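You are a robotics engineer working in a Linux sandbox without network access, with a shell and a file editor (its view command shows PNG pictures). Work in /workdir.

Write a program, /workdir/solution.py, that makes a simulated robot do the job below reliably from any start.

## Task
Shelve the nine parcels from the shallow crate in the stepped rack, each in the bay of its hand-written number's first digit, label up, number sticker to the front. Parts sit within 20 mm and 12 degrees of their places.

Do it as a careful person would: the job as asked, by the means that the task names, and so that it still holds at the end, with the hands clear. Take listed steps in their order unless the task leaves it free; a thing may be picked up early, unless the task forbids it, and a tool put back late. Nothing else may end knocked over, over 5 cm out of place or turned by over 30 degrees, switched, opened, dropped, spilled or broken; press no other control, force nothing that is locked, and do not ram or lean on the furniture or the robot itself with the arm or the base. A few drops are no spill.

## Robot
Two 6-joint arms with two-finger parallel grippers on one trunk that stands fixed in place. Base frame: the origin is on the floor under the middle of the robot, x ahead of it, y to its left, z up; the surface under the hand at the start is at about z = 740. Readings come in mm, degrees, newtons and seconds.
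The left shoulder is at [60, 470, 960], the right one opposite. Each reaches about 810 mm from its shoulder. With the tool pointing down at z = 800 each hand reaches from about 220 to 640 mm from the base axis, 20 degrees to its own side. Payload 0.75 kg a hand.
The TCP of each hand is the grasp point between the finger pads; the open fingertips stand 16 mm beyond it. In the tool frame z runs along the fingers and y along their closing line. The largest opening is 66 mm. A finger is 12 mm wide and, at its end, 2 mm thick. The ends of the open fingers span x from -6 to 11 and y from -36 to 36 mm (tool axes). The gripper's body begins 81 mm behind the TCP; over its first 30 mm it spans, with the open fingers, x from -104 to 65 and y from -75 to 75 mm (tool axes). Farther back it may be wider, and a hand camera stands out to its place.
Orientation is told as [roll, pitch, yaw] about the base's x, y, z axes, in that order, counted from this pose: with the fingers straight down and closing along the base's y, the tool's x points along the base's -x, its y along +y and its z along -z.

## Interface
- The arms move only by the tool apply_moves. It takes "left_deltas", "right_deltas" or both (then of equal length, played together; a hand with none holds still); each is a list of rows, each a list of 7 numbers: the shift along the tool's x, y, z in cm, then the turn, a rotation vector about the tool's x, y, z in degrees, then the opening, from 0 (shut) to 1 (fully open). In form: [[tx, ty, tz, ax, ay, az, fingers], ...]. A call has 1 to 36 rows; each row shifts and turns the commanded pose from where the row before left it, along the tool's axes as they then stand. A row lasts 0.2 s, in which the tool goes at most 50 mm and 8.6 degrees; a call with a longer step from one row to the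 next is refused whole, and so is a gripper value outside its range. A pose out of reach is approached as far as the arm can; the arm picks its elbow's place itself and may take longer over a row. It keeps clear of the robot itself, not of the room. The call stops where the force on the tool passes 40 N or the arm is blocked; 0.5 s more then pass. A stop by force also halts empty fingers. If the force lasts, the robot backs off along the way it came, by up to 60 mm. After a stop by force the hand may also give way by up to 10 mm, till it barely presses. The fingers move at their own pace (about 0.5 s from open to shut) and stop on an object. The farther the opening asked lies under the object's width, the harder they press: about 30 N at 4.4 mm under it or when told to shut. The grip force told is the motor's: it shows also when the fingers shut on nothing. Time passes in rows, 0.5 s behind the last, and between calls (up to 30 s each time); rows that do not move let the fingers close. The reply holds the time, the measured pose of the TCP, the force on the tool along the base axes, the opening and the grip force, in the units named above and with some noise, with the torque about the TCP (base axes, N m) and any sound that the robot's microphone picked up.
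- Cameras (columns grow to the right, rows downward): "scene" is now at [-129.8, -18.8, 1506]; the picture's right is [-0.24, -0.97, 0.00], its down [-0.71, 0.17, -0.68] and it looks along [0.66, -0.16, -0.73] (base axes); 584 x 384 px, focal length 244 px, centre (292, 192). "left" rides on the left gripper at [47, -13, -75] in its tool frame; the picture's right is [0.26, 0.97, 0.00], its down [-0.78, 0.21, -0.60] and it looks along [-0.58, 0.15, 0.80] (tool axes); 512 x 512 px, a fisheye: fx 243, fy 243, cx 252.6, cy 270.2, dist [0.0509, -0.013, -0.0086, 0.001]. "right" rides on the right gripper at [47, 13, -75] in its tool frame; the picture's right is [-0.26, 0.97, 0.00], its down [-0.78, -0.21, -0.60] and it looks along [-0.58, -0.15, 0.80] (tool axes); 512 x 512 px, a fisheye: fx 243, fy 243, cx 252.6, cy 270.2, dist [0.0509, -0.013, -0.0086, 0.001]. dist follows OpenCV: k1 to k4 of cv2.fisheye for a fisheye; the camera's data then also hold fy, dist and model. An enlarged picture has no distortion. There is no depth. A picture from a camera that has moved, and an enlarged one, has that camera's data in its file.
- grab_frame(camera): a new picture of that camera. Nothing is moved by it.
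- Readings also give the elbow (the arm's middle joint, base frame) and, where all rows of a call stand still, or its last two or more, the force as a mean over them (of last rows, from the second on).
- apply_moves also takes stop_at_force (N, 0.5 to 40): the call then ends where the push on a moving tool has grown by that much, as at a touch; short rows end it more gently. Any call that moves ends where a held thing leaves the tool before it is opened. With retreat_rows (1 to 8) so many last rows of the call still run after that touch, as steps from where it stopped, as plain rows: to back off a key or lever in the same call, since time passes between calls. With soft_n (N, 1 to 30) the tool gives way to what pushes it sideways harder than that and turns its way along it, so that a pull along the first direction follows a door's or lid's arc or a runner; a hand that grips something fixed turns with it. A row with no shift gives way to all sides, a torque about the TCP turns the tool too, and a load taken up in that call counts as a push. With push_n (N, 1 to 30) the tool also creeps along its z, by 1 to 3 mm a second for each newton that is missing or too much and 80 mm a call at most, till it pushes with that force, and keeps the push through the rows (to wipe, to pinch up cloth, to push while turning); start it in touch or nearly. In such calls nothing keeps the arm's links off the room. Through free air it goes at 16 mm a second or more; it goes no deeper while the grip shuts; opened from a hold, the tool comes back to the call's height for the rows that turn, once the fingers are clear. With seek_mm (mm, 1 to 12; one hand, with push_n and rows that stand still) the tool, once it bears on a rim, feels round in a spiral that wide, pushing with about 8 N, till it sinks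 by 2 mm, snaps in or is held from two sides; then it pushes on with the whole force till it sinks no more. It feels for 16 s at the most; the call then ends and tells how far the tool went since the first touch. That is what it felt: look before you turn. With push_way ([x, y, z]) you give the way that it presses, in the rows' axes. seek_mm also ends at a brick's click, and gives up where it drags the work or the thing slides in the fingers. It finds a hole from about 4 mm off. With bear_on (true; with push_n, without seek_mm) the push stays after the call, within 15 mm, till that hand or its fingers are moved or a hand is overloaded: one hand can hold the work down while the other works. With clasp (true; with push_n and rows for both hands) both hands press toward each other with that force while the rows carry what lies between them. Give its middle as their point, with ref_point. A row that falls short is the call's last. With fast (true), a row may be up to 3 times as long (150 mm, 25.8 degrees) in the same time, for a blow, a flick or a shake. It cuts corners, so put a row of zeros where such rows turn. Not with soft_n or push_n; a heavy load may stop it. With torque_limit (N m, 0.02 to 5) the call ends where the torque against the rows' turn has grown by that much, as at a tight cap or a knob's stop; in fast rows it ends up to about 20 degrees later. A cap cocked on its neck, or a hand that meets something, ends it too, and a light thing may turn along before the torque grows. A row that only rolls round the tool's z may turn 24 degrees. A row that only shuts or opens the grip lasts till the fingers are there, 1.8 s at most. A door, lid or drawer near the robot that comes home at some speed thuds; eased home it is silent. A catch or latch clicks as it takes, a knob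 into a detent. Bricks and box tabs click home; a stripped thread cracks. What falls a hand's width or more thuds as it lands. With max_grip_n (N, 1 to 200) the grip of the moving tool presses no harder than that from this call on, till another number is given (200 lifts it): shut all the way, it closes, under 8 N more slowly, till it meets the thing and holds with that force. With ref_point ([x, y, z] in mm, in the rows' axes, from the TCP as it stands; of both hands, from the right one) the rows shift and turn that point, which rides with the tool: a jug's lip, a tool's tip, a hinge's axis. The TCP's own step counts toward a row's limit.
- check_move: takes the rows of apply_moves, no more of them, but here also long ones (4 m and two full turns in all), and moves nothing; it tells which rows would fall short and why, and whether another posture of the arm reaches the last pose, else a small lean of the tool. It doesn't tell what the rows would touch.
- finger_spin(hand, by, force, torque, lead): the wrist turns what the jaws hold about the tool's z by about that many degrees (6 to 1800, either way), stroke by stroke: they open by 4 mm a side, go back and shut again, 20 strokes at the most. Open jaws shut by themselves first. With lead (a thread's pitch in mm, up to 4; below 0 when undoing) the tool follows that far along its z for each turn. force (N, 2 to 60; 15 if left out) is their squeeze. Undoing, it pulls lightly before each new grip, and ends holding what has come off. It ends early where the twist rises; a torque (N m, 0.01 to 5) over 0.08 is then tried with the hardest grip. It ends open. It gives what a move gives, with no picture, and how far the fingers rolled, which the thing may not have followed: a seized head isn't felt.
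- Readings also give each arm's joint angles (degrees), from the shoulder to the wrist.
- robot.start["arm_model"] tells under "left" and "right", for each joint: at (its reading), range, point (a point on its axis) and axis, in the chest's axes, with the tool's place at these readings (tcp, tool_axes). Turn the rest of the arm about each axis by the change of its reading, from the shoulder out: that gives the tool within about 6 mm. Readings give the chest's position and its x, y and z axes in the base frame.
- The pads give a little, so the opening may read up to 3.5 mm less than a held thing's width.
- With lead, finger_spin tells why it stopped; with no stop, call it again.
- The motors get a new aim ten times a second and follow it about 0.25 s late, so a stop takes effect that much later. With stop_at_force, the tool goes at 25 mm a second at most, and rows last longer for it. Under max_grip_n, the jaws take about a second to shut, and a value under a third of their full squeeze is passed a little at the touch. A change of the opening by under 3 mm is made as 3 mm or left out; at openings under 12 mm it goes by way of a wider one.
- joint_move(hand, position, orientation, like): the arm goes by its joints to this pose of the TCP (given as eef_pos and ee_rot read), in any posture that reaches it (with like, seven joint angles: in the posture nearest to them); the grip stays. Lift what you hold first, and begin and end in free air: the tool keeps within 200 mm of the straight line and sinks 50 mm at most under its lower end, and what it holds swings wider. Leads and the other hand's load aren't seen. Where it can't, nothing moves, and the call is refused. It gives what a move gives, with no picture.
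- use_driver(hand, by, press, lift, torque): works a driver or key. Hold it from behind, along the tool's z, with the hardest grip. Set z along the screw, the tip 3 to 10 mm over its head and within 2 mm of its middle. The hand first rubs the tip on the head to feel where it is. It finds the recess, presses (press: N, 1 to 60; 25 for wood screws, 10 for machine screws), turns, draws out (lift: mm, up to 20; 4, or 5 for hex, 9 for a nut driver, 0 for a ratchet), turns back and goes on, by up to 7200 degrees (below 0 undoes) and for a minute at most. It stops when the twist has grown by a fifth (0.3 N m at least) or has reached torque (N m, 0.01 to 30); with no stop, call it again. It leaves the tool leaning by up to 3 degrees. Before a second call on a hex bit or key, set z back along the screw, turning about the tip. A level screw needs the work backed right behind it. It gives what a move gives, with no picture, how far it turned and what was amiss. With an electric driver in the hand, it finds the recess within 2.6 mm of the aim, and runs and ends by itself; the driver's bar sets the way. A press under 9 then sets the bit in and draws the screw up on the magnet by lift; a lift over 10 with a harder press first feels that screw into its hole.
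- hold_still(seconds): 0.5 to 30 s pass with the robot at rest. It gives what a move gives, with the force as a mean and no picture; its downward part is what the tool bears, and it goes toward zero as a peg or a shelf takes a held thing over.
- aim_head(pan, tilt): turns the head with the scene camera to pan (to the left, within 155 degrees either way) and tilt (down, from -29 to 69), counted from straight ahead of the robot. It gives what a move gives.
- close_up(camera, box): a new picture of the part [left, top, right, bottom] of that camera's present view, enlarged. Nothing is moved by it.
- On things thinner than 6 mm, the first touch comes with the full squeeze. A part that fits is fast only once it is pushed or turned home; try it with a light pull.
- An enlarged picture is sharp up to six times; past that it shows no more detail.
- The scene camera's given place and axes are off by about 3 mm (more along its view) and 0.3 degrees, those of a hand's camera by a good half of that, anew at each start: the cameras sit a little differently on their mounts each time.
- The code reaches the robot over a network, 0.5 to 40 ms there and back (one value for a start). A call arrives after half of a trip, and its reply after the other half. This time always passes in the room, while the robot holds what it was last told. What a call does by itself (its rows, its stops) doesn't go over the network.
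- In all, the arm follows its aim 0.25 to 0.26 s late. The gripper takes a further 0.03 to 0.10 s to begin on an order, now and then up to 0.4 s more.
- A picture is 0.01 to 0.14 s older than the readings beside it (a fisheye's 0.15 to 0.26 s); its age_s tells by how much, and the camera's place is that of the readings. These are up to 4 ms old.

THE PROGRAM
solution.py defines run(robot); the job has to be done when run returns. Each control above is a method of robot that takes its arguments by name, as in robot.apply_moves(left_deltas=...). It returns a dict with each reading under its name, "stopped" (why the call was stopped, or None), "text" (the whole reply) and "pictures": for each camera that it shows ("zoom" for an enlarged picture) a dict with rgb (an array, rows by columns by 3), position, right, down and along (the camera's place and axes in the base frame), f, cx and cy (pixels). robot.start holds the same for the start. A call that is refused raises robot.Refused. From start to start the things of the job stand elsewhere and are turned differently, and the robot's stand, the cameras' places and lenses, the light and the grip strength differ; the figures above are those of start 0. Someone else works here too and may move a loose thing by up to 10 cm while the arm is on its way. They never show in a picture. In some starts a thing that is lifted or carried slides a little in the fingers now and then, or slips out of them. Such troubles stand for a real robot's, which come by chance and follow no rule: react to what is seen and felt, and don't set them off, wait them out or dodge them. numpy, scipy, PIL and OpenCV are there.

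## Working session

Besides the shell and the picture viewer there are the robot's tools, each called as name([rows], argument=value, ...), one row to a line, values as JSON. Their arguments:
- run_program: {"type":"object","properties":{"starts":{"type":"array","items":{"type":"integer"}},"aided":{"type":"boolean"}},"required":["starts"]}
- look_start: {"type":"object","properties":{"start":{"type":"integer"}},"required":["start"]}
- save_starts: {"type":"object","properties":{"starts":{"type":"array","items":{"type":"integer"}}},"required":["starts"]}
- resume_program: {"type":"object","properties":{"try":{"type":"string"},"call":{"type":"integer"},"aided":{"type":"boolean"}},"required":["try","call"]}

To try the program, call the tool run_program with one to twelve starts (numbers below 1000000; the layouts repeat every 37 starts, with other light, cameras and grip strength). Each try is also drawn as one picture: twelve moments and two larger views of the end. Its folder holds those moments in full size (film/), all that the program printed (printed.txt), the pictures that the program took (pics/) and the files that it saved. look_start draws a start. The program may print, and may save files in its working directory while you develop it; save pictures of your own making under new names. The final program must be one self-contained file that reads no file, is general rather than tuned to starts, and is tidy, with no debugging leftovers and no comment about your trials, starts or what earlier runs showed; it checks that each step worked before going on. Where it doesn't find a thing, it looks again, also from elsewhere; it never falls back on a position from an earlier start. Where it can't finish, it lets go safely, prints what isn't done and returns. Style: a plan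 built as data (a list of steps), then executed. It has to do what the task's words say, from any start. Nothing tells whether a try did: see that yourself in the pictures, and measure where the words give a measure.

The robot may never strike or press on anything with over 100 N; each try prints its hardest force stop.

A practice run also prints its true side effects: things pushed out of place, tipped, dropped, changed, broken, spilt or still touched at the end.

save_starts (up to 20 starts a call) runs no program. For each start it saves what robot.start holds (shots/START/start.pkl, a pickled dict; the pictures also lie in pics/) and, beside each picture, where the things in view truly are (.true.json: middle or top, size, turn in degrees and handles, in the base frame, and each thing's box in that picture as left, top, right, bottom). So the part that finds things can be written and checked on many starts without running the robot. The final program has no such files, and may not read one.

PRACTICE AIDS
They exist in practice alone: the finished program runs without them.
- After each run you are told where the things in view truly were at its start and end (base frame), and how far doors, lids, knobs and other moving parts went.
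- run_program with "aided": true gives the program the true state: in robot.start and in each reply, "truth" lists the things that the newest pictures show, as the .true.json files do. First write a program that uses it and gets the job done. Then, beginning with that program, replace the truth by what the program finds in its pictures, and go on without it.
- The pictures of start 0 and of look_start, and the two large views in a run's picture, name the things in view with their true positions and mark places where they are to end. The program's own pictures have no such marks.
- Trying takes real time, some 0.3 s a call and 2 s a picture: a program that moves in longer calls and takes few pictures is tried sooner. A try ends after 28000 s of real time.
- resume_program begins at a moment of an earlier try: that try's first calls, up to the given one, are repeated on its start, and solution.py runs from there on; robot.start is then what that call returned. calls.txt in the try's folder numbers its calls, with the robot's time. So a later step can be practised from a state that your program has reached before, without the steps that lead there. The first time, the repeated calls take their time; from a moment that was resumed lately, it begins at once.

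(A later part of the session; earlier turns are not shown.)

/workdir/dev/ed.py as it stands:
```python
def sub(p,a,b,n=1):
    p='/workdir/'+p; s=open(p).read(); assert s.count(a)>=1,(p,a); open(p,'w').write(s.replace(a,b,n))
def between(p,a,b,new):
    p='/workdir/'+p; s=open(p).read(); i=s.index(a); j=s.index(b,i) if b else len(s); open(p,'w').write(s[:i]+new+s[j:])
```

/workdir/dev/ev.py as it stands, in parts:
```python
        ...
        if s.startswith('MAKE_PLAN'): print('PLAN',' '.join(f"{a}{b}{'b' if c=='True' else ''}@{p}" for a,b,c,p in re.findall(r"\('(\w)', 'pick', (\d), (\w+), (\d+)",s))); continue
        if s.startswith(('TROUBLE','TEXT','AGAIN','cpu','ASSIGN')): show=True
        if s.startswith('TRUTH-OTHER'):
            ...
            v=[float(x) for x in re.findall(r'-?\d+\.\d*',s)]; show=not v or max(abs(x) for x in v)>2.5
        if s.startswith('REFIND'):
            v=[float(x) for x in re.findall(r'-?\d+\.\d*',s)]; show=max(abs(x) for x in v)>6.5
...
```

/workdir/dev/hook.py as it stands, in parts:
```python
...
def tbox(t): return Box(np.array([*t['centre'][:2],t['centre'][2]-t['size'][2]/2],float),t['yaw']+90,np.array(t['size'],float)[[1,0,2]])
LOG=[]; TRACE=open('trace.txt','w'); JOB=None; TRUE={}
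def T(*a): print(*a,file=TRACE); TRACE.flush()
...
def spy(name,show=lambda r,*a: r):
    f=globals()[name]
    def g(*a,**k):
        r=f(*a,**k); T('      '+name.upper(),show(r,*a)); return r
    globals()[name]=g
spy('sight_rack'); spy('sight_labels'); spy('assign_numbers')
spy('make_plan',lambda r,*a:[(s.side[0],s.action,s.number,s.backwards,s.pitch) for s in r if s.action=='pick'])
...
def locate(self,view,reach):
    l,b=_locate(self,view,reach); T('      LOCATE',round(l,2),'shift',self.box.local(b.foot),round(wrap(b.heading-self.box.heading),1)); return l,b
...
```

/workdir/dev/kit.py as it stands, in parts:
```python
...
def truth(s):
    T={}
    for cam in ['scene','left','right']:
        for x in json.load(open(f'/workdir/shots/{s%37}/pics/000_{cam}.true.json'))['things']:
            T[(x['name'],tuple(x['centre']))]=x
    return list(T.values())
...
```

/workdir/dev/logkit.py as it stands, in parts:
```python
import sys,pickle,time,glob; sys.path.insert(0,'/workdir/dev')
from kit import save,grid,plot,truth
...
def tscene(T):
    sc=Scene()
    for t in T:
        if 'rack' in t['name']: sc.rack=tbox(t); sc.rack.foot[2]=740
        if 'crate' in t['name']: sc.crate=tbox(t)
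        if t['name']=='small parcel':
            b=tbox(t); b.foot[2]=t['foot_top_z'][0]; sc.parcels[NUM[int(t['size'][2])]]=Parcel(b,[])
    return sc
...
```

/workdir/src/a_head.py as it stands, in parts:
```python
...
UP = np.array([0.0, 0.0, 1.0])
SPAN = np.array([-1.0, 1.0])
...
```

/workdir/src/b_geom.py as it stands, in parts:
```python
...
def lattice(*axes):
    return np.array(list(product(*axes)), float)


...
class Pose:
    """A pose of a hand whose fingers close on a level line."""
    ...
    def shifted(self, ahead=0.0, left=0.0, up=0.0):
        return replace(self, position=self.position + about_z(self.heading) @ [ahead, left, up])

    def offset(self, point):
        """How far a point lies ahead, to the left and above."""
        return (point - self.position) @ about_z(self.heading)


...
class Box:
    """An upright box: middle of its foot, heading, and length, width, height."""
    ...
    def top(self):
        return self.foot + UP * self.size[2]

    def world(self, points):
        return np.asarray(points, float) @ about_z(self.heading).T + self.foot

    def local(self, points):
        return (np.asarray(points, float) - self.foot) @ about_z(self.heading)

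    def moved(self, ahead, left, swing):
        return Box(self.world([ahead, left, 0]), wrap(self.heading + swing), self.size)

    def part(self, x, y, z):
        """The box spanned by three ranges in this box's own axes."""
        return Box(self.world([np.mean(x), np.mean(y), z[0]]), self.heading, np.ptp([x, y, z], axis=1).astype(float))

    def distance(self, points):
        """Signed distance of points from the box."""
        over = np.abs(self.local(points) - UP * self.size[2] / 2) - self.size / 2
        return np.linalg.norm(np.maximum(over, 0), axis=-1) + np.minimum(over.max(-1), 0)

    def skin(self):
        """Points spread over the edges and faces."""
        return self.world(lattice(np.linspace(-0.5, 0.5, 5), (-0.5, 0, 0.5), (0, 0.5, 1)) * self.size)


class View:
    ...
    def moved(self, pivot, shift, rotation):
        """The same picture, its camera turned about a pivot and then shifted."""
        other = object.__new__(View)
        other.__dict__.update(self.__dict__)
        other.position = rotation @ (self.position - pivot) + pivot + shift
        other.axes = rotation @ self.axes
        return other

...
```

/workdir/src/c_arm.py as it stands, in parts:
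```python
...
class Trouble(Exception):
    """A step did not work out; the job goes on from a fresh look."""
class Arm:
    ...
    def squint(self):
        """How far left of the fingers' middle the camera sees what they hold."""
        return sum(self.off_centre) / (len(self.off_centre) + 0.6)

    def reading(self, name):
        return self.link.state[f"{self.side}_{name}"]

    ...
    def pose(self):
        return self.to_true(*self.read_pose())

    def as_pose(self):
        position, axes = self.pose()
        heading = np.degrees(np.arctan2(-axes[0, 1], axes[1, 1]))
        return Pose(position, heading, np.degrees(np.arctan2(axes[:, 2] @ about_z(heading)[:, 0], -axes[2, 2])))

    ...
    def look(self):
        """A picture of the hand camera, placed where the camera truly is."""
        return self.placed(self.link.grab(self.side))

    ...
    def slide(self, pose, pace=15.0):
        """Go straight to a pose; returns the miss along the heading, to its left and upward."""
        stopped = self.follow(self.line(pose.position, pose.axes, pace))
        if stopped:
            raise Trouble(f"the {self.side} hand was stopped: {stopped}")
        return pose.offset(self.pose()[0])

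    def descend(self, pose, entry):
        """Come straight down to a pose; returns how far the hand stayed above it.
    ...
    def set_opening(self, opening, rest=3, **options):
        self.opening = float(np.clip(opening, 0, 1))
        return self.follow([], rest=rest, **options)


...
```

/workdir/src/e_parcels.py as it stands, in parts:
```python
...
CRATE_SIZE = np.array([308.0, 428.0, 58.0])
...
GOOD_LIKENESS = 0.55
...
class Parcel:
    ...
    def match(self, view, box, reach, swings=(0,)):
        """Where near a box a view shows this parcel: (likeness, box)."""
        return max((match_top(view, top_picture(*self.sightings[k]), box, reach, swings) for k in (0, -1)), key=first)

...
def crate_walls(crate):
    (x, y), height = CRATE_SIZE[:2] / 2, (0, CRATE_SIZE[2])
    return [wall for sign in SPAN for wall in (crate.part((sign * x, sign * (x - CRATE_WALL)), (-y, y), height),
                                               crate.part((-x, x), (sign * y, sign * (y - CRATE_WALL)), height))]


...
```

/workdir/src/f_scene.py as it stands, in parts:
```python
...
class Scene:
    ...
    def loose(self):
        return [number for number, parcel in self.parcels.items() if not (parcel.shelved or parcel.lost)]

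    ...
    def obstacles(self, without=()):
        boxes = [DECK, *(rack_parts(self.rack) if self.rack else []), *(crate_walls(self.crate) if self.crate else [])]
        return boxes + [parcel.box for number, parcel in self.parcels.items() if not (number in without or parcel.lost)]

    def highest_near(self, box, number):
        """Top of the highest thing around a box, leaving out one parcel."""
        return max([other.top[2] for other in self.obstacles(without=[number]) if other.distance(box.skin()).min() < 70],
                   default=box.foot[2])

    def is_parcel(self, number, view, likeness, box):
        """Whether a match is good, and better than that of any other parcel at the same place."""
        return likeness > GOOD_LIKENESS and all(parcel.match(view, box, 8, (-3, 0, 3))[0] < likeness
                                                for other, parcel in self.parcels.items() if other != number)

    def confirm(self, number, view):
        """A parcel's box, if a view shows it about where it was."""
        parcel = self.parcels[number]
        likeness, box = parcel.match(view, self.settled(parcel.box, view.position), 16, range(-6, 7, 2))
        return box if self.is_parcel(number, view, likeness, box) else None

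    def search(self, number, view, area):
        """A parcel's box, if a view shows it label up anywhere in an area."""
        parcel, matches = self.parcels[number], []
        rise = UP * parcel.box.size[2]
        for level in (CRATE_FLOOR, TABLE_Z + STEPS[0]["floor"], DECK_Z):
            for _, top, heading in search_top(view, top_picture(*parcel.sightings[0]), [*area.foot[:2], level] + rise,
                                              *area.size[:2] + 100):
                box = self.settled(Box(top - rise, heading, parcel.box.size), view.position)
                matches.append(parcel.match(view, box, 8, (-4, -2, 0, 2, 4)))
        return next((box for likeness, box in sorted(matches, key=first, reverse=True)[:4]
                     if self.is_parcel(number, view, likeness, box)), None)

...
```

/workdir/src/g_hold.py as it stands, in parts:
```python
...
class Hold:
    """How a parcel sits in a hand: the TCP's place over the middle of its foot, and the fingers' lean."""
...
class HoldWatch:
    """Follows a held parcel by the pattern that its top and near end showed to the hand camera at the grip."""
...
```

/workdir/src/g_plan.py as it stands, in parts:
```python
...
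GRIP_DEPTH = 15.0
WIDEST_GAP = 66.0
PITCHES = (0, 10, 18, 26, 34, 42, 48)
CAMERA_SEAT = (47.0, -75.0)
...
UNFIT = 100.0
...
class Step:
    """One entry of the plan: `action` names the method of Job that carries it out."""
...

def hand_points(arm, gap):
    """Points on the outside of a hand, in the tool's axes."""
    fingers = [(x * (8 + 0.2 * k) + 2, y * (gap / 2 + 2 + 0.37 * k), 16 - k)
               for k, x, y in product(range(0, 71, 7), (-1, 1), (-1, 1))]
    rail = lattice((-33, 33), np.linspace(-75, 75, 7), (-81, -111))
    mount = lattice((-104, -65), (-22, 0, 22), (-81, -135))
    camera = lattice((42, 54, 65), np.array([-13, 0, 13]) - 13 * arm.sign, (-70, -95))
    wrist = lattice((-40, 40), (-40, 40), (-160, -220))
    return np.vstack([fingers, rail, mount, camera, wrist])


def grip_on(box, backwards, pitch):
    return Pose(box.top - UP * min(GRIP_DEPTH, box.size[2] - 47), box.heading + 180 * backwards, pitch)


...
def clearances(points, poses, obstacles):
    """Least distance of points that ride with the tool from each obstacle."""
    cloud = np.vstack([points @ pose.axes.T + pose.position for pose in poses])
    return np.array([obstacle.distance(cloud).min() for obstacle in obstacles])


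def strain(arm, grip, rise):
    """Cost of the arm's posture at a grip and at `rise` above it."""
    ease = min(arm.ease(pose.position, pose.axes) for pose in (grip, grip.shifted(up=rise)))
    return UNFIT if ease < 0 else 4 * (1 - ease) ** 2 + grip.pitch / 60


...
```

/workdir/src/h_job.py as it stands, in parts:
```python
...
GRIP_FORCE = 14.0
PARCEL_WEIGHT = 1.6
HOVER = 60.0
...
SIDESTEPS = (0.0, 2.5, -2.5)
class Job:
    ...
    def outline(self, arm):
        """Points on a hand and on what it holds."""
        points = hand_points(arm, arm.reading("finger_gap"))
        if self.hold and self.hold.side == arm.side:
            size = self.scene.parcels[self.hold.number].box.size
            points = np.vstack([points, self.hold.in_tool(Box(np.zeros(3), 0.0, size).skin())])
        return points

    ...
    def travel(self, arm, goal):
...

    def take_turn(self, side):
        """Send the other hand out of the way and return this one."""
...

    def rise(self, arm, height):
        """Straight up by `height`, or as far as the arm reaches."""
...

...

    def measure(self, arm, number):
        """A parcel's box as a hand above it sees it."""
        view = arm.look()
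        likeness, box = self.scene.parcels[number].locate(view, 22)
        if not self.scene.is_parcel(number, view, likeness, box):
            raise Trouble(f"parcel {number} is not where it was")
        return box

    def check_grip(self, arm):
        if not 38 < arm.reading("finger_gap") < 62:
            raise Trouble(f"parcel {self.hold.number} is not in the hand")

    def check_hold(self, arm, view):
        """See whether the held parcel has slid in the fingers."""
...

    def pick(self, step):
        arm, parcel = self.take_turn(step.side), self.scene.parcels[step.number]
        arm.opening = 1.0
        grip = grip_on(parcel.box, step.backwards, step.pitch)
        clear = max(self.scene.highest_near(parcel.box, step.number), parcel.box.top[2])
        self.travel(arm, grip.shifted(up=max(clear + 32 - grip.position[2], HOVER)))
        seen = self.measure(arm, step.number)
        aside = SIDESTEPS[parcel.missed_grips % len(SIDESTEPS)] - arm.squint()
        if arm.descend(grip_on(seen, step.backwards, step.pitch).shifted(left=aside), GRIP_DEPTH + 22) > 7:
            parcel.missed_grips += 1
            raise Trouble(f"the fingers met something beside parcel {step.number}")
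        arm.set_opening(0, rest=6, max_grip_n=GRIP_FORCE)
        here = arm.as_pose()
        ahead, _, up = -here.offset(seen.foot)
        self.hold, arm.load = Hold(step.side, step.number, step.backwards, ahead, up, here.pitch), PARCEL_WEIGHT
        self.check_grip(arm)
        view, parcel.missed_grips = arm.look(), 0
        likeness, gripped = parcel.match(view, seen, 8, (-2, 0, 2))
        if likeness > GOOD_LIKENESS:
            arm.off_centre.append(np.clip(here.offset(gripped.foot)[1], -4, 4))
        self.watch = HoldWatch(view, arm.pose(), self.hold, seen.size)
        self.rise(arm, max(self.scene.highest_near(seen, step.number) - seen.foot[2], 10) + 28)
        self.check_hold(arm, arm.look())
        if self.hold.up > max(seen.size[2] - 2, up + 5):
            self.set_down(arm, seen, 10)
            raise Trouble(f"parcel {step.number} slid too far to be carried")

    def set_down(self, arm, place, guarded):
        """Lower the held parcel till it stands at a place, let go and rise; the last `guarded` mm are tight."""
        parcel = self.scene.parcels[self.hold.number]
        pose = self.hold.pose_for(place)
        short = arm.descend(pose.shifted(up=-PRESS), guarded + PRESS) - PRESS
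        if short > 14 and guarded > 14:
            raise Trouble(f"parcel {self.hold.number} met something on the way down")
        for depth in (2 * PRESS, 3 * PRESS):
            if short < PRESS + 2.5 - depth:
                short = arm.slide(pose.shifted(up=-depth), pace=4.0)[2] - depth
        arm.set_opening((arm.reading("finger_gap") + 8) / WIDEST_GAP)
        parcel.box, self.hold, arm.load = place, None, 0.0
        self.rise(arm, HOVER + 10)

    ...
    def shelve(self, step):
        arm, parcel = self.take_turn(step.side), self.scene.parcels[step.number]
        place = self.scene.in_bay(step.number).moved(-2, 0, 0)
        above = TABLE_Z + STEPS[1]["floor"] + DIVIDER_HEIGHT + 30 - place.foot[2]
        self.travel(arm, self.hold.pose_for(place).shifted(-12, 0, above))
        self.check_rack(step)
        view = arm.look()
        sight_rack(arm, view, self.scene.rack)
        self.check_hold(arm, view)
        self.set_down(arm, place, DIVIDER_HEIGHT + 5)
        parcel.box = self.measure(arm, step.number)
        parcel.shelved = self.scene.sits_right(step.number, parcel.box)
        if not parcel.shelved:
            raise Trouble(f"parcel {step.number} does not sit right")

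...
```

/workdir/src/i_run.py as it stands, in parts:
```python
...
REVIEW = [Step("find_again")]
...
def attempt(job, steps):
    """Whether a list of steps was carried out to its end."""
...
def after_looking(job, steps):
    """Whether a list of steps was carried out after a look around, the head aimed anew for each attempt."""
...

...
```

```bash
cd /workdir && grep -n "TROUBLE the fingers" -B8 runs/020_start126/trace.txt | cut -c1-150 | grep -v "^--$" | cut -d- -f2- ; echo; grep -n "thud" -B7 runs/020_start127/trace.txt | cut -c1-170; cat > dev/t20.py <<'E'
from logkit import *
for d in sorted(glob.glob('/workdir/runs/0[12]*/log.pkl')):
    run=d.split('/')[-2]
    if run[:3]<'018': continue
    tr=open(d.replace('log.pkl','trace.txt')).read().split('\n')
    import re
    for k,l in enumerate(tr):
        if l.strip().startswith('TRUTH ') and any(x.startswith('-- pick') for x in tr[k-4:k]):
            v=np.array([float(x) for x in re.findall(r'-?\d+\.',l)]).reshape(2,-1)
            if np.linalg.norm((v[1]-v[0])[:2])>20 and abs(v[1,2]-v[0,2])<3 and v[0,2]<800:
                n=int(l.split()[1]); sc=tscene(truth(int(run.split('start')[1]))); b=sc.parcels[n].box
                nb=Box(np.array([*v[1,:2],745.]),v[1,3]+90,b.size); P=nb.world(lattice(np.linspace(-.5,.5,21),np.linspace(-.5,.5,11),[.5])*b.size)
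                print(run,n,'moved',(v[1]-v[0])[[0,1,3]],np.linalg.norm((v[1]-v[0])[:2]).round(),'gaps',sorted((round(p.box.distance(P).min()),m) for m,p in sc.parcels.items() if m!=n)[:2],'wall',round(min(w.distance(P).min() for w in crate_walls(sc.crate))))
E
python dev/t20.py
```

```text
151 277.7 left 6  [476.9 195.9 849.2] -173.7 0.1 F [-5.0, 3.9, 0.0] gap 65.9 0.1 
        miss [-0.8 -2.4 -2.1] [ 0.2  0.1 -0.1] [-1.5  0.3 -0.9  0.4  1.1  0. ]
152 279.4 left 6  [477.1 193.1 846.4] -173.7 -0.2 F [-1.2, -0.2, 2.8] gap 65.9 0.2 
        miss [-0.7  0.4 -0.9] [-0.  -0.2 -0.1] [ 2.3  0.9  0.8  0.8 -1.1 -0. ]
153 281.6 left 8  [477.7 191.6 825. ] -173.2 -0.7 F [1.9, 0.0, 3.5] gap 65.9 0.2 
        miss [-1.1  2.   3.2] [-0.4 -0.7  0.3] [-2.9  1.   1.4  0.9 -0.9 -0. ]
154 283.3 left 6  [479.5 190.8 823.3] -173.8 -0.7 F [-8.0, 4.0, 15.3] gap 65.5 0.0 
        miss [-2.8  3.  12.5] [-1.1 -0.8 -0.3] [ 2.7  4.9  3.4  4.9  2.3 -0. ]
356:   TROUBLE the fingers met something beside parcel 7
168 310.4 left 6  [473.6 196.3 852.7] 5.7 18.1 F [0.7, -1.3, 4.0] gap 65.9 0.1 
        miss [ 1.1 -0.6  3.5] [-0.2 -0.2  0.3] [ 1.5  1.1  1.5  1.  -1.2  0. ]
169 312.8 left 9  [474.4 195.9 824.9] 5.3 18.6 F [1.5, -1.5, 3.7] gap 65.9 0.0 
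        miss [ 1.9 -1.1  5.1] [-0.4 -0.7 -0.1] [ 0.6  1.   1.5  0.8 -1.2  0. ]
170 314.5 left 6  [476.4 194.5 815.9] 5.3 19.0 F [-0.4, 2.3, 7.5] gap 65.5 0.1 
        miss [ 3.8 -2.6  7.2] [-0.6 -1.1 -0.1] [-3.9  2.3  1.8  2.1  0.8  0. ]
171 316.2 left 6  [477.2 193.8 814.6] 5.8 19.2 F [-0.3, 1.0, 7.1] gap 65.9 0.1 
        miss [ 4.5 -3.5 11.4] [-0.9 -1.3  0.4] [-1.5  2.1  1.9  2.5 -0.7  0. ]
397:   TROUBLE the fingers met something beside parcel 7
185 339.6 left 6  [472.7 191.7 851.4] 5.7 -0.1 F [2.0, -2.6, 3.0] gap 65.9 0.1 
        miss [0.5 0.4 0.1] [0.1 0.1 0.3] [ 2.9  0.7  1.5  1.5 -1.3  0. ]
186 341.8 left 8  [474.3 190.6 825. ] 5.8 0.4 F [1.3, -1.5, 2.2] gap 65.9 0.1 
        miss [ 2.  -0.9  3.2] [-0.2 -0.4  0.3] [ 1.5  0.6  1.   1.3 -1.3  0. ]
187 343.5 left 6  [474.5 191.7 814.1] 5.4 0.6 F [0.9, 0.2, 7.1] gap 65.9 0.1 
        miss [2.3 0.1 3.4] [-0.2 -0.6 -0.1] [-1.8  2.1  2.4  2.2 -0.7 -0. ]
188 345.2 left 6  [475.7 190.1 813.8] 5.5 0.9 F [-3.0, 3.6, 5.8] gap 65.9 0.1 
        miss [ 3.3 -1.6  8.6] [-0.6 -1.   0. ] [-3.7  1.9  1.1 -0.3 -0.7 -0. ]
439:   TROUBLE the fingers met something beside parcel 7

338-        miss [0.4 0.8 3.9] [ 0.3 -0.1 -0. ] [ 0.6  0.5 -0.5 -1.2 -0.1 -0. ]
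339-147 264.0 right 6  [382.7  23.8 790.9] -3.4 18.4 F [1.0, 1.8, 4.2] gap 65.8 0.1 
340-        miss [-0.1  0.3  0.9] [ 0.2 -0.4  0.1] [-0.1  1.2  1.7 -0.6 -1.7 -0. ]
341-148 266.5 right 6 {'max_grip_n': 14.0} [381.6  22.2 785.7] -3.3 18.2 F [-1.5, -2.4, 2.3] gap 48.0 13.2 
342-149 grab_frame {'camera': 'right'}
343-      HELD true-think [ 3.4 -0.8  2.2] tilt 0.0
344-150 270.0 right 13  [381.5  24.2 890.9] -3.3 18.4 F [1.7, 3.6, 1.8] gap 28.8 0.0 stopped in row 13 (right hand): the held thing left the tool; the commanded pose is n
345:   TEXT ['heard: thud']
020_start125 2 moved [88. 16.  0.] 89.0 gaps [(-22, 1), (12, 9)] wall 75
020_start126 1 moved [ 5. 30.  0.] 30.0 gaps [(10, 7), (41, 9)] wall 8
020_start127 1 moved [11. 28.  1.] 30.0 gaps [(10, 7), (42, 9)] wall 7
020_start131 1 moved [16. 26.  0.] 31.0 gaps [(11, 7), (43, 9)] wall 6
020_start133 3 moved [-25. -17.  -1.] 30.0 gaps [(16, 4), (16, 7)] wall 43
```

```bash
cd /workdir && python - <<'E'
import sys; sys.path.insert(0,'/workdir/dev')
from ed import *
between('src/g_plan.py','def hand_points','    rail =','''def finger_points(gap):
    """Points on the outside of the fingers, in the tool's axes."""
    return np.array([(x * (8 + 0.2 * k) + 2, y * (gap / 2 + 2 + 0.37 * k), FINGER_END - k)
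                     for k, x, y in product(range(0, 71, 7), SPAN, SPAN)])


def hand_points(arm, gap):
    """Points on the outside of a hand, in the tool's axes."""
''')
sub('src/g_plan.py','np.vstack([fingers, rail','np.vstack([finger_points(gap), rail')
sub('src/g_plan.py','WIDEST_GAP = 66.0\n','FINGER_END = 16.0\nWIDEST_GAP = 66.0\n')
sub('src/g_plan.py','def strain(','''def fit_fingers(grip, width, obstacles):
    """The opening and the step to the left that leave the fingers most room between a parcel and its neighbours."""
    def room(choice):
        gap, aside = choice
        inside = (gap - width) / 2 - abs(aside)
        outside = clearances(finger_points(gap), [grip.shifted(left=aside)], obstacles).min()
        return (min(inside, outside + 2) if inside >= 2.5 else -UNFIT) + 0.05 * inside

    return max(product(WIDEST_GAP - np.array([0, 4, 8]), np.arange(-6, 6.1, 0.5)), key=room)


def roomier_place(box, obstacles):
    """A place close to a box where it can be dragged to and leaves the fingers more room."""
    def room(place):
        sides = place.part(SPAN * box.size[0] / 2, SPAN * box.size[1] / 2, (30, box.size[2])).skin()
        body = min(obstacle.distance(sides).min() for obstacle in obstacles)
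        fingers = clearances(finger_points(WIDEST_GAP), [grip_on(place, False, 0)], obstacles).min()
        return min(fingers, 8) + 2 * min(body, 4) - 0.05 * np.linalg.norm(place.foot - box.foot)

    return max((box.moved(ahead, left, 0) for ahead, left in product((-15, 0, 15), range(-24, 25, 4))), key=room)


def strain(''')
sub('src/f_scene.py','    def search(','''    def update_around(self, number, view):
        """Take the places of a parcel's neighbours from a view."""
        for other in self.loose():
            parcel = self.parcels[other]
            if other != number and self.parcels[number].box.distance(parcel.box.skin()).min() < 50:
                parcel.box = self.confirm(other, view) or parcel.box

    def search(''')
between('src/h_job.py','    def measure(self','    def check_grip','''    def measure(self, number, view):
        """Take a parcel's place from the view of a hand above it."""
        parcel = self.scene.parcels[number]
        likeness, box = parcel.locate(view, 22)
        if not self.scene.is_parcel(number, view, likeness, box):
            raise Trouble(f"parcel {number} is not where it was")
        parcel.box = box

''')
between('src/h_job.py','    def pick(','    def set_down','''    def pick(self, step):
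        arm, parcel = self.take_turn(step.side), self.scene.parcels[step.number]
        self.reach_for(arm, step)
        arm.set_opening(0, rest=6, max_grip_n=GRIP_FORCE)
        here, box = arm.as_pose(), parcel.box
        ahead, _, up = -here.offset(box.foot)
        self.hold, arm.load = Hold(step.side, step.number, step.backwards, ahead, up, here.pitch), PARCEL_WEIGHT
        self.check_grip(arm)
        view = arm.look()
        likeness, gripped = parcel.match(view, box, 8, (-2, 0, 2))
        if likeness > GOOD_LIKENESS:
            arm.off_centre.append(np.clip(here.offset(gripped.foot)[1], -4, 4))
        self.watch = HoldWatch(view, arm.pose(), self.hold, box.size)
        self.rise(arm, max(self.scene.highest_near(box, step.number) - box.foot[2], 10) + 28)
        self.check_hold(arm, arm.look())
        if self.hold.up > max(box.size[2] - 2, up + 5):
            self.set_down(arm, box, 10)
            raise Trouble(f"parcel {step.number} slid too far to be carried")

    def reach_for(self, arm, step):
        """Hover over a parcel, measure it and bring the open fingers down its sides."""
        scene, parcel = self.scene, self.scene.parcels[step.number]
        arm.opening = 1.0
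        grip = grip_on(parcel.box, step.backwards, step.pitch)
        clear = max(scene.highest_near(parcel.box, step.number), parcel.box.top[2])
        self.travel(arm, grip.shifted(up=max(clear + 32 - grip.position[2], HOVER)))
        view = arm.look()
        self.measure(step.number, view)
        scene.update_around(step.number, view)
        grip, around = grip_on(parcel.box, step.backwards, step.pitch), scene.obstacles(without=[step.number])
        gap, aside = fit_fingers(grip, parcel.box.size[1] + 2, around)
        aside += SIDESTEPS[parcel.missed_grips % len(SIDESTEPS)] - arm.squint()
        arm.opening = gap / WIDEST_GAP
        if arm.descend(grip.shifted(left=aside), GRIP_DEPTH + FINGER_END + 6) > 7:
            parcel.missed_grips += 1
            position, axes = arm.pose()
            if (position + FINGER_END * axes[:, 2])[2] < parcel.box.top[2] - 10:
                self.drag(arm, parcel, roomier_place(parcel.box, around))
            raise Trouble(f"the fingers met something beside parcel {step.number}")
        parcel.missed_grips = 0

    def drag(self, arm, parcel, place):
        """Pinch a parcel by as much of it as the fingers reach and draw it to a place close by."""
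        here = arm.as_pose()
        arm.slide(here, pace=3.0)
        arm.set_opening(0, rest=6, max_grip_n=GRIP_FORCE)
        arm.slide(replace(here, position=here.position + place.foot - parcel.box.foot), pace=3.0)
        arm.set_opening(1)
        parcel.box, parcel.missed_grips = place, 0

''')
sub('src/h_job.py','parcel.box = self.measure(arm, step.number)','self.measure(step.number, arm.look())')
sub('dev/hook.py',"spy('sight_rack');","spy('fit_fingers'); spy('roomier_place',lambda r,b,o: b.local(r.foot)); spy('sight_rack');")
sub('dev/ev.py',"'cpu','ASSIGN')","'cpu','ASSIGN','ROOMIER','INJECT')")
sub('dev/ev.py',"        if s.startswith('REFIND')","""        if s.startswith('FIT_FINGERS'):
            v=[float(x) for x in re.findall(r'-?\\d+\\.\\d*',s)]; show=v[0]<66 or abs(v[1])>1.1; s=f'FINGERS {v}'
        if s.startswith('REFIND')""")
E
cat > dev/shove.py <<'E'


# dev only: put two parcels tight together before the job, to exercise the recovery
def shove(job,n,target,gap,along=0):
    sc=job.scene; p=sc.parcels[n]; box=p.box
    if target=='wall':
        l=sc.crate.local(box.foot); s=np.sign(l[1]); want=sc.crate.world([l[0],s*(CRATE_SIZE[1]/2-6-box.size[1]/2-gap),5]); place=replace(box,foot=want)
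    else:
        o=sc.parcels[target].box; l=o.local(box.foot); place=replace(box,foot=o.world([l[0]+along,np.sign(l[1])*((o.size[1]+box.size[1])/2+2+gap),0]))
    opts=[(strain(a,grip_on(box,b,pt),60)+strain(a,grip_on(place,b,pt),60),s,b,pt) for s,a in job.arms.items() for b in (False,True) for pt in PITCHES]
    _,side,b,pt=min(opts); step=Step('pick',side,n,b,pt); job.now=step; T('--',*vars(step).values()); arm=job.take_turn(side)
    job.reach_for(arm,step); T('   INJECT shove',n,target,gap,box.local(place.foot))
    arm.set_opening(0,rest=6,max_grip_n=14); arm.set_opening((arm.reading('finger_gap')+6)/66); job.rise(arm,60)
    # push with the outside... simply pinch high and drag
    g=grip_on(p.box,b,pt); arm.descend(g.shifted(up=8),30); here=arm.as_pose(); arm.set_opening(0,rest=6,max_grip_n=14)
    d=place.foot-p.box.foot; u=d/np.linalg.norm(d)
    arm.slide(replace(here,position=here.position+d-u*12),pace=3.0); arm.set_opening(1); job.rise(arm,60)
    # finish with closed fingers low on the far face
    mid=replace(p.box,foot=p.box.foot+d-u*12); arm.set_opening(0.0,rest=6)
    s=Pose(mid.foot-u*(box.size[1]/2+20)+UP*36,g.heading,pt); job.travel(arm,s.shifted(up=80)); arm.descend(s,40)
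    arm.slide(replace(s,position=s.position+u*(20-9+12)),pace=2.0); arm.slide(s,pace=4.0); job.rise(arm,90); arm.set_opening(1)
CASES={}
_plan=make_plan; DONE=[]
def make_plan(arms,scene):
    if not DONE:
        DONE.append(1); key=round(scene.crate.foot[1]/1e9)
        for case in SHOVES: 
            attempt(JOB,[]); 
            try: shove(JOB,*case)
            except Trouble: pass
        after_looking(JOB,REVIEW)
        for n,p in scene.parcels.items():
            if n in TRUE: T('   INJECT true',n,TRUE[n])
    return _plan(arms,scene)
E
echo "SHOVES=[(1,5,2),(3,'wall',3)]" > dev/cases.py; dev/build.sh dev/hook.py dev/shove.py dev/cases.py; python -c "import solution"; rm -f trace.txt
```

```text
1750 solution.py
```

run_program(starts=[80,130], aided=true)

```text
start 80: the program ran to its end; ended at 1144 s after 653 calls; force stops 0; side effects: none; picture: runs/021_start80/film.png
truly, at the start (base frame, mm): small parcel middle [497.0, 133.0, 776.0], turned -94.0 degrees; small parcel middle [354.0, 105.0, 784.0], turned 89.0 degrees; small parcel middle [504.0, 321.0, 774.0], turned -92.0 degrees; small parcel middle [363.0, 346.0, 780.0], turned -94.0 degrees; small parcel middle [493.0, 39.0, 778.0], turned 89.0 degrees; small parcel middle [360.0, 266.0, 786.0], turned -92.0 degrees; small parcel middle [501.0, 227.0, 782.0], turned 86.0 degrees; small parcel middle [350.0, 25.0, 775.0], turned -91.0 degrees; small parcel middle [357.0, 185.0, 773.0], turned -92.0 degrees; stepped parcel rack middle [416.0, -275.0, 842.0], turned -90.0 degrees; shallow parcel crate middle [428.0, 183.0, 769.0], turned -92.0 degrees
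truly, at the end (base frame, mm): small parcel middle [348.0, -121.0, 811.0], turned -90.0 degrees; small parcel middle [379.0, 126.0, 784.0], turned 87.0 degrees; small parcel middle [543.0, 365.0, 774.0], turned -99.0 degrees; small parcel middle [397.0, 367.0, 780.0], turned -96.0 degrees; small parcel middle [525.0, 21.0, 778.0], turned 90.0 degrees; small parcel middle [391.0, 286.0, 786.0], turned -95.0 degrees; small parcel middle [505.0, 182.0, 782.0], turned 83.0 degrees; small parcel middle [373.0, 45.0, 775.0], turned -93.0 degrees; small parcel middle [385.0, 206.0, 773.0], turned -94.0 degrees; handheld scanner middle [331.0, 600.0, 751.0], turned -93.0 degrees; battery cover middle [280.0, 495.0, 748.0], turned -3.0 degrees; handheld scanner middle [331.0, 698.0, 751.0], turned -89.0 degrees; battery cover middle [370.0, 495.0, 748.0], turned 3.0 degrees; handheld scanner middle [331.0, 795.0, 751.0], turned -92.0 degrees; battery cover middle [460.0, 495.0, 748.0], turned 1.0 degrees; charging dock middle [495.0, 745.0, 761.0], turned -90.0 degrees
the fingers met something beside parcel 3
the fingers met something beside parcel 3
the fingers met something beside parcel 3
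the fingers met something beside parcel 3
the fingers met something beside parcel 3
the fingers met something beside parcel 3
the fingers met something beside parcel 3
the fingers met something beside parcel 3
the fingers met something beside parcel 3
the fingers met something beside parcel 3
the fingers met something beside parcel 3
the fingers met something beside parcel 5
the fingers met something beside parcel 5
the fingers met something beside parcel 5
the fingers met something beside parcel 5
the fingers met something beside parcel 1
the fingers met something beside parcel 1
the fingers met something beside parcel 1
the fingers met something beside parcel 3
the fingers met something beside parcel 3
the fingers met something beside parcel 3
the fingers met something beside parcel 3
the fingers met something beside parcel 3
the fingers met something beside parcel 3
the fingers met something beside parcel 3
the fingers met something beside parcel 3
the fingers met something beside parcel 3
the fingers met something beside parcel 3
the fingers met something beside parcel 3
the fingers met something beside parcel 3
Not shelved: the parcels for bays [2, 3, 4, 5, 6, 7, 8, 9].

start 130: the program ran to its end; ended at 1969 s after 1000 calls; force stops 4, the hardest at 44 N; side effects: ps rack was pushed out of place; ps parcel2 is still touched; picture: runs/021_start130/film.png
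truly, at the start (base frame, mm): small parcel middle [498.0, 50.0, 776.0], turned -89.0 degrees; small parcel middle [357.0, 10.0, 784.0], turned 94.0 degrees; small parcel middle [489.0, 238.0, 774.0], turned -87.0 degrees; small parcel middle [346.0, 251.0, 780.0], turned -89.0 degrees; small parcel middle [502.0, -44.0, 778.0], turned 94.0 degrees; small parcel middle [350.0, 171.0, 786.0], turned -87.0 degrees; small parcel middle [493.0, 144.0, 782.0], turned 91.0 degrees; small parcel middle [361.0, -71.0, 775.0], turned -86.0 degrees; small parcel middle [354.0, 90.0, 773.0], turned -87.0 degrees; stepped parcel rack middle [366.0, -375.0, 842.0], turned -90.0 degrees; shallow parcel crate middle [424.0, 94.0, 769.0], turned -87.0 degrees; battery cover middle [230.0, 395.0, 748.0], turned -3.0 degrees; battery cover middle [320.0, 395.0, 748.0], turned 3.0 degrees
truly, at the end (base frame, mm): small parcel middle [266.0, -354.0, 811.0], turned -76.0 degrees; small parcel middle [89.0, 2.0, 872.0], turned -90.0 degrees; small parcel middle [319.0, -503.0, 807.0], turned -76.0 degrees; small parcel middle [273.0, 108.0, 780.0], turned -85.0 degrees; small parcel middle [337.0, -652.0, 810.0], turned -77.0 degrees; small parcel middle [418.0, -435.0, 886.0], turned 103.0 degrees; small parcel middle [444.0, -226.0, 782.0], turned 98.0 degrees; small parcel middle [333.0, -243.0, 775.0], turned -82.0 degrees; small parcel middle [320.0, -192.0, 773.0], turned -82.0 degrees; handheld scanner middle [281.0, 598.0, 751.0], turned -89.0 degrees; handheld scanner middle [281.0, 695.0, 751.0], turned -92.0 degrees; handheld scanner middle [281.0, 500.0, 751.0], turned -93.0 degrees; stepped parcel rack middle [369.0, -489.0, 841.0], turned -77.0 degrees; charging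 dock middle [445.0, 645.0, 761.0], turned -90.0 degrees; handheld scanner middle [281.0, 792.0, 751.0], turned -87.0 degrees; battery cover middle [320.0, 395.0, 748.0], turned 3.0 degrees
the fingers met something beside parcel 5
the fingers met something beside parcel 5
the fingers met something beside parcel 5
the fingers met something beside parcel 5
the fingers met something beside parcel 5
the fingers met something beside parcel 5
the fingers met something beside parcel 3
the fingers met something beside parcel 3
the fingers met something beside parcel 3
the fingers met something beside parcel 3
the fingers met something beside parcel 3
the fingers met something beside parcel 3
the fingers met something beside parcel 3
parcel 3 is not in the hand
the fingers met something beside parcel 3
the left hand was stopped: stopped in row 6 (left hand): the force on the tool passed its limit at 41 N (the readings are from after the stop); the commanded pose is now the measured one
the fingers met something beside parcel 4
the left hand was stopped: stopped in row 5 (left hand): the force on the tool passed its limit at 40 N (the readings are from after the stop); the commanded pose is now the measured one
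the fingers met something beside parcel 4
the left hand was stopped: stopped in row 5 (left hand): the force on the tool passed its limit at 44 N (the readings are from after the stop); the commanded pose is now the measured one
the fingers met something beside parcel 4
the left hand did not get through: stopped in row 9 (left hand): the arm was blocked (hand on something outside); the commanded pose is now the measured one
the left hand did not get through: stopped in row 9 (left hand): the force on the tool passed its limit at 40 N (the readings are from after the stop); the commanded pose is now the measured one
the fingers met something beside parcel 4
the rack has moved
the rack is not to be seen
the fingers met something beside parcel 9
the rack has moved
the left hand has no view of [ 388. -585.  850.]
parcel 2 met something on the way down
the left hand has no view of [ 371. -510.  850.]
the rack has moved
the left hand has no view of [ 371. -510.  850.]
the rack has moved
the left hand has no view of [ 371. -510.  850.]
the rack has moved
the left hand has no view of [ 371. -511.  850.]
Not shelved: the parcels for bays [1, 2, 3, 4, 5, 6, 7, 8, 9].
```

```bash
cd /workdir; python dev/ev.py '021_start130' | grep -v "ASSIGN\|^PLAN $\|cpu\|AGAIN" | cut -c1-150 | sed 's/  */ /g' | head -75
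```

```text
===== /workdir/runs/021_start130
 46 pick left 1 False 34 INJECT shove 1 5 2 [ 2.3 -40.6 0. ]
 69 pick left 3 False 0 TRUTH-OTHER 1 [498. 50. 776. -89. 0.] -> [506. 1. 776. -80. 0.]
 69 pick left 3 False 0 TRUTH-OTHER 2 [357. 10. 784. 94. 0.] -> [352. 7. 784. 95. 0.]
 69 pick left 3 False 0 TRUTH-OTHER 5 [502. -44. 778. 94. 0.] -> [503. -50. 778. 100. 0.]
 75 pick left 3 False 0 INJECT shove 3 wall 3 [-2.3 37.9 0. ]
 104 find_rack None None False 54 TRUTH-OTHER 3 [489. 238. 774. -87. 0.] -> [488. 275. 774. -87. 0.]
 109 find_again None None False 0.0 INJECT true 6 [350. 171. 786. -87. 0.]
 109 find_again None None False 0.0 INJECT true 9 [354. 90. 773. -87. 0.]
 109 find_again None None False 0.0 INJECT true 3 [488. 275. 774. -87. 0.]
 109 find_again None None False 0.0 INJECT true 4 [346. 251. 780. -89. 0.]
 109 find_again None None False 0.0 INJECT true 7 [493. 144. 782. 91. 0.]
 109 find_again None None False 0.0 INJECT true 1 [506. 2. 776. -80. 0.]
 109 find_again None None False 0.0 INJECT true 2 [352. 7. 784. 95. 0.]
 109 find_again None None False 0.0 INJECT true 5 [503. -50. 778. 100. 0.]
 109 find_again None None False 0.0 INJECT true 8 [361. -70. 775. -86. 0.]
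PLAN r5b@10 r5@0 r1@34 l3@0 r3@0 r2@0 l7@0 r7@0 l6@0 r6@0 l4@0 r4@0 r8@0 l9@0 r9@0
 111 pick right 5 True 10 FINGERS [62.0, -4.5]
 119 pick right 5 True 10 TROUBLE the fingers met something beside parcel 5
PLAN r5b@18 r5@0 r1@34 l3@0 r3@0 r2@0 l7@0 r7@0 l6@0 r6@0 l9@0 r9@0 l4@0 r4@0 r8@0
 131 pick right 5 True 18 FINGERS [62.0, -4.5]
 134 pick right 5 True 18 TROUBLE the fingers met something beside parcel 5
PLAN r5b@18 r5@0 r1@34 l3@0 r3@0 r2@0 l7@0 r7@0 l6@0 r6@0 l4@0 r4@0 r8@0 l9@0 r9@0
 146 pick right 5 True 18 FINGERS [62.0, -4.5]
 149 pick right 5 True 18 TROUBLE the fingers met something beside parcel 5
PLAN r5b@18 r5@0 r1@34 l3@0 r3@0 r2@0 l7@0 r7@0 l6@0 r6@0 l4@0 r4@0 r8@0 l9@0 r9@0
 161 pick right 5 True 18 FINGERS [62.0, -4.5]
 164 pick right 5 True 18 TROUBLE the fingers met something beside parcel 5
PLAN r5b@18 r5@0 r1@34 l3@0 r3@0 r2@0 l7@0 r7@0 l6@0 r6@0 l4@0 r4@0 r8@0 l9@0 r9@0
 176 pick right 5 True 18 FINGERS [62.0, -4.5]
 179 pick right 5 True 18 TROUBLE the fingers met something beside parcel 5
PLAN r5b@10 r5@0 r1@34 l3@0 r3@0 r2@0 l7@0 r7@0 l6@0 r6@0 l4@0 r4@0 r8@0 l9@0 r9@0
 191 pick right 5 True 10 FINGERS [62.0, -4.5]
 196 pick right 5 True 10 ROOMIER_PLACE [-15. 16. 0.]
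 200 pick right 5 True 10 TROUBLE the fingers met something beside parcel 5
 205 find_rack None None False 54 TRUTH-OTHER 5 [504. -50. 778. 100. 0.] -> [519. -64. 778. 100. 0.]
PLAN r5b@18 r5@0 r1@34 l3@0 r3@0 r2@0 l7@0 r7@0 l6@0 r6@0 l4@0 r4@0 r8@0 l9@0 r9@0
 212 pick right 5 True 18 FINGERS [62.0, 2.0]
 281 pick left 3 False 0 FINGERS [66.0, 2.0]
 284 pick left 3 False 0 TROUBLE the fingers met something beside parcel 3
PLAN l3@0 r3@0 r2@0 l7@0 r7@0 l6@0 r6@0 l4@0 r4@0 r8@0 l9@0 r9@0
 296 pick left 3 False 0 FINGERS [66.0, 2.0]
 299 pick left 3 False 0 TROUBLE the fingers met something beside parcel 3
PLAN l3@0 r3@0 r2@0 l7@0 r7@0 l6@0 r6@0 l4@0 r4@0 r8@0 l9@0 r9@0
 311 pick left 3 False 0 FINGERS [66.0, 2.0]
 314 pick left 3 False 0 TROUBLE the fingers met something beside parcel 3
PLAN l3@0 r3@0 r2@0 l7@0 r7@0 l6@0 r6@0 l4@0 r4@0 r8@0 l9@0 r9@0
 326 pick left 3 False 0 FINGERS [66.0, 2.0]
 329 pick left 3 False 0 TROUBLE the fingers met something beside parcel 3
PLAN l3@0 r3@0 r2@0 l7@0 r7@0 l6@0 r6@0 l4@0 r4@0 r8@0 l9@0 r9@0
 341 pick left 3 False 0 FINGERS [66.0, 2.0]
 344 pick left 3 False 0 TROUBLE the fingers met something beside parcel 3
PLAN l3@0 r3@0 r2@0 l7@0 r7@0 l6@0 r6@0 l4@0 r4@0 r8@0 l9@0 r9@0
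 356 pick left 3 False 0 FINGERS [66.0, 2.0]
 359 pick left 3 False 0 TROUBLE the fingers met something beside parcel 3
PLAN l3@0 r3@0 r2@0 l7@0 r7@0 l6@0 r6@0 r8@0 l4@0 r4@0 l9@0 r9@0
 371 pick left 3 False 0 FINGERS [66.0, 2.0]
 374 pick left 3 False 0 TROUBLE the fingers met something beside parcel 3
PLAN l3@0 r3@0 r2@0 l7@0 r7@0 l6@0 r6@0 l4@0 r4@0 r8@0 l9@0 r9@0
 386 pick left 3 False 0 FINGERS [66.0, 2.0]
 396 pick left 3 False 0 TRUTH-OTHER 2 [353. 7. 784. 94. 0.] -> [351. 12. 814. 95. 12.]
 396 pick left 3 False 0 TRUTH-OTHER 4 [347. 251. 780. -89. 0.] -> [344. 253. 858. -88. 12.]
 396 pick left 3 False 0 TRUTH-OTHER 6 [351. 170. 786. -87. 0.] -> [348. 172. 848. -87. 12.]
 396 pick left 3 False 0 TRUTH-OTHER 7 [494. 143. 782. 91. 0.] -> [491. 146. 850. 92. 12.]
 396 pick left 3 False 0 TRUTH-OTHER 8 [362. -71. 775. -86. 0.] -> [362. -62. 790. -85. 12.]
 396 pick left 3 False 0 TRUTH-OTHER 9 [355. 90. 773. -87. 0.] -> [353. 96. 820. -87. 12.]
 396 pick left 3 False 0 TRUTH-OTHER shallow parcel crate [425. 93. 769. -87. 0.] -> [424. 100. 822. -87. 12.]
 396 pick left 3 False 0 TROUBLE parcel 3 is not in the hand
 397 free_hands None None False 0.0 TEXT ['heard: thud']
 402 find_rack None None False 54 TRUTH-OTHER 2 [351. 12. 814. 95. 12.] -> [353. 11. 784. 94. 0.]
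 402 find_rack None None False 54 TRUTH-OTHER 3 [485. 272. 877. -88. 3.] -> [486. 273. 774. -88. 0.]
 402 find_rack None None False 54 TRUTH-OTHER 4 [344. 253. 858. -88. 12.] -> [348. 275. 780. -91. 0.]
 402 find_rack None None False 54 TRUTH-OTHER 6 [348. 172. 848. -87. 12.] -> [349. 176. 786. -90. 0.]
 402 find_rack None None False 54 TRUTH-OTHER 7 [491. 146. 850. 92. 12.] -> [494. 154. 782. 86. 0.]
 402 find_rack None None False 54 TRUTH-OTHER 8 [362. -62. 790. -85. 12.] -> [362. -63. 775. -86. 0.]
```

View /workdir/runs/021_start130/film.png

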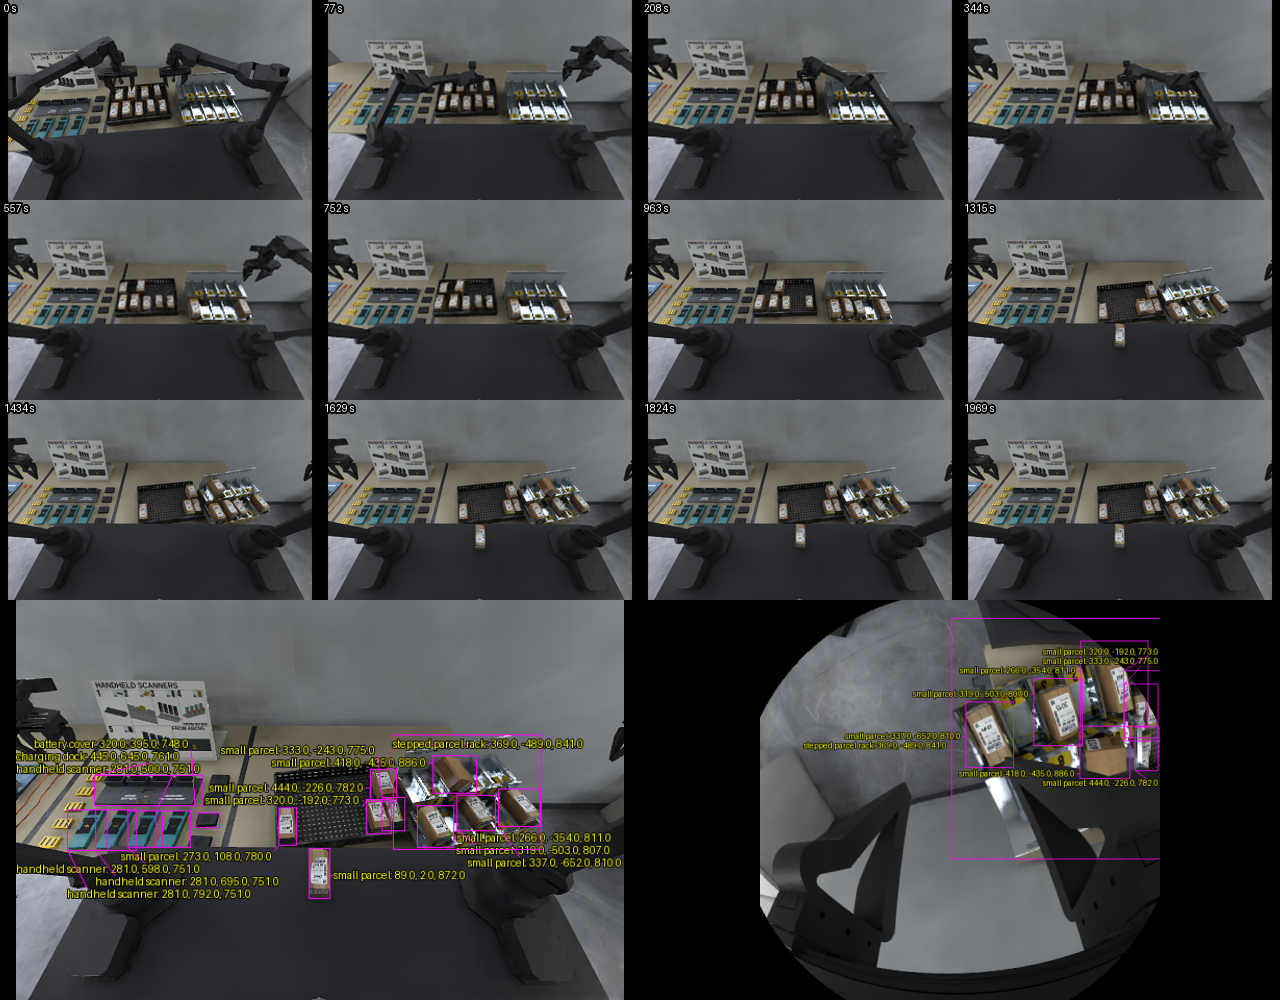

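```bash
cd /workdir && python - <<'E'
L=open('/workdir/runs/021_start130/trace.txt').read().split('\n')
k=next(i for i,l in enumerate(L) if 'passed its limit' in l)
for l in L[k-22:k+6]:
    if 'miss' in l: print('      ',l.split(']')[0].strip()+']')
    else: print(l[:135])
print('...')
for l in L[k+6:]:
    if 'crate' in l and 'TRUTH' in l or 'passed its' in l and 'TROUBLE' not in l or 'blocked' in l and 'TROUBLE' not in l: print(l[:135])
E
```

```text
493 925.4 right 6  [ 295.8 -296.7  839.7] 0.0 1.2 F [1.0, 0.7, -1.3] gap 47.9 12.0 
       miss [1.5 1.3 4.5]
494 926.7 right 3  [ 295.9 -296.9  839.7] 0.0 1.2 F [2.9, 1.2, -1.5] gap 56.0 0.1 
495 929.5 right 11  [ 295.3 -296.8  910.2] -0.0 1.3 F [0.5, 0.6, -5.9] gap 56.0 0.0 
       miss [-0.6  0.1  0.5]
496 grab_frame {'camera': 'right'}
      TRUTH 2 [ 285. -299.  942.  -90.    1.] -> [ 296. -298.  819.  -90.    0.]
      LOCATE 0.95 shift [1.1 0.4 0. ] 1.0
-- pick left 4 True 0 0.0 0.0
497 933.1 right 13  [ 330.6 -468.1 1038.3] -0.2 -0.6 F [1.1, -0.4, -3.9] gap 56.0 0.1 
       miss [ 0.6  1.9 -1.7]
498 940.1 left 32  [349.9 272.8 858.7] -179.7 0.2 F [-5.1, 5.1, 0.8] gap 66.1 0.0 
       miss [ 0.6 -1.  -2.5]
499 grab_frame {'camera': 'left'}
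      LOCATE 0.96 shift [-5.4  0.4 -2. ] 0.0
      FIT_FINGERS (np.float64(66.0), np.float64(-4.5))
500 942.5 left 6  [346.  275.  851.5] 180.0 -0.1 F [2.7, -0.6, 3.4] gap 66.1 0.2 
       miss [-1.  -0.2  1.3]
501 944.2 left 6  [347.3 274.2 847.5] 179.7 -0.5 F [1.4, -1.1, 4.6] gap 66.1 0.1 
       miss [-2.2  0.5  2.3]
502 946.5 left 9  [346.4 272.4 818.8] -180.0 -0.4 F [0.9, -1.3, 2.5] gap 66.1 0.1 
       miss [-1.3  2.4  3.]
503 948.1 left 6  [346.7 272.5 816.8] -179.3 -0.5 F [-1.9, 0.4, 4.8] gap 65.8 0.1 stopped in row 6 (left hand): the force on the tool p
   TEXT ['stops so far: 1, the hardest at 41 N']
       miss [-1.7  2.2 12.1]
   TROUBLE the left hand was stopped: stopped in row 6 (left hand): the force on the tool passed its limit at 41 N (the readings are fr
      SQUINT left [-4.  -1.5]
-- free_hands None None False 0.0 0.0 0.0
...
   TRUTH-OTHER shallow parcel crate [425. 103. 769. -88.   0.] -> [427. 107. 769. -89.   0.]
540 1027.4 left 6  [353.3 283.2 816.8] -175.9 -0.4 F [-2.1, 0.4, 5.8] gap 65.8 0.0 stopped in row 5 (left hand): the force on the tool 
   TRUTH-OTHER shallow parcel crate [427. 107. 769. -89.   0.] -> [431. 106. 769. -90.   0.]
576 1100.2 left 6  [359.1 282.4 817.1] -177.2 -0.9 F [-2.3, 0.3, 5.5] gap 66.1 0.1 stopped in row 5 (left hand): the force on the tool 
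   TRUTH-OTHER shallow parcel crate [431. 105. 769. -90.   0.] -> [435. 104. 769. -91.   0.]
   TRUTH-OTHER shallow parcel crate [435. 103. 769. -91.   0.] -> [431. 116. 822. -91.  15.]
620 1191.4 left 17  [326.8 171.5 926.9] 2.6 -1.8 F [6.2, -4.0, -4.3] gap 60.8 13.6 stopped in row 9 (left hand): the arm was blocked (h
622 1196.1 left 14  [234.4  74.7 925.7] 7.1 -1.2 F [3.8, -8.6, -0.5] gap 63.0 0.1 stopped in row 9 (left hand): the force on the tool p
   TRUTH-OTHER shallow parcel crate [431. 116. 822. -91.  15.] -> [376. -56. 769. -82.   0.]
```

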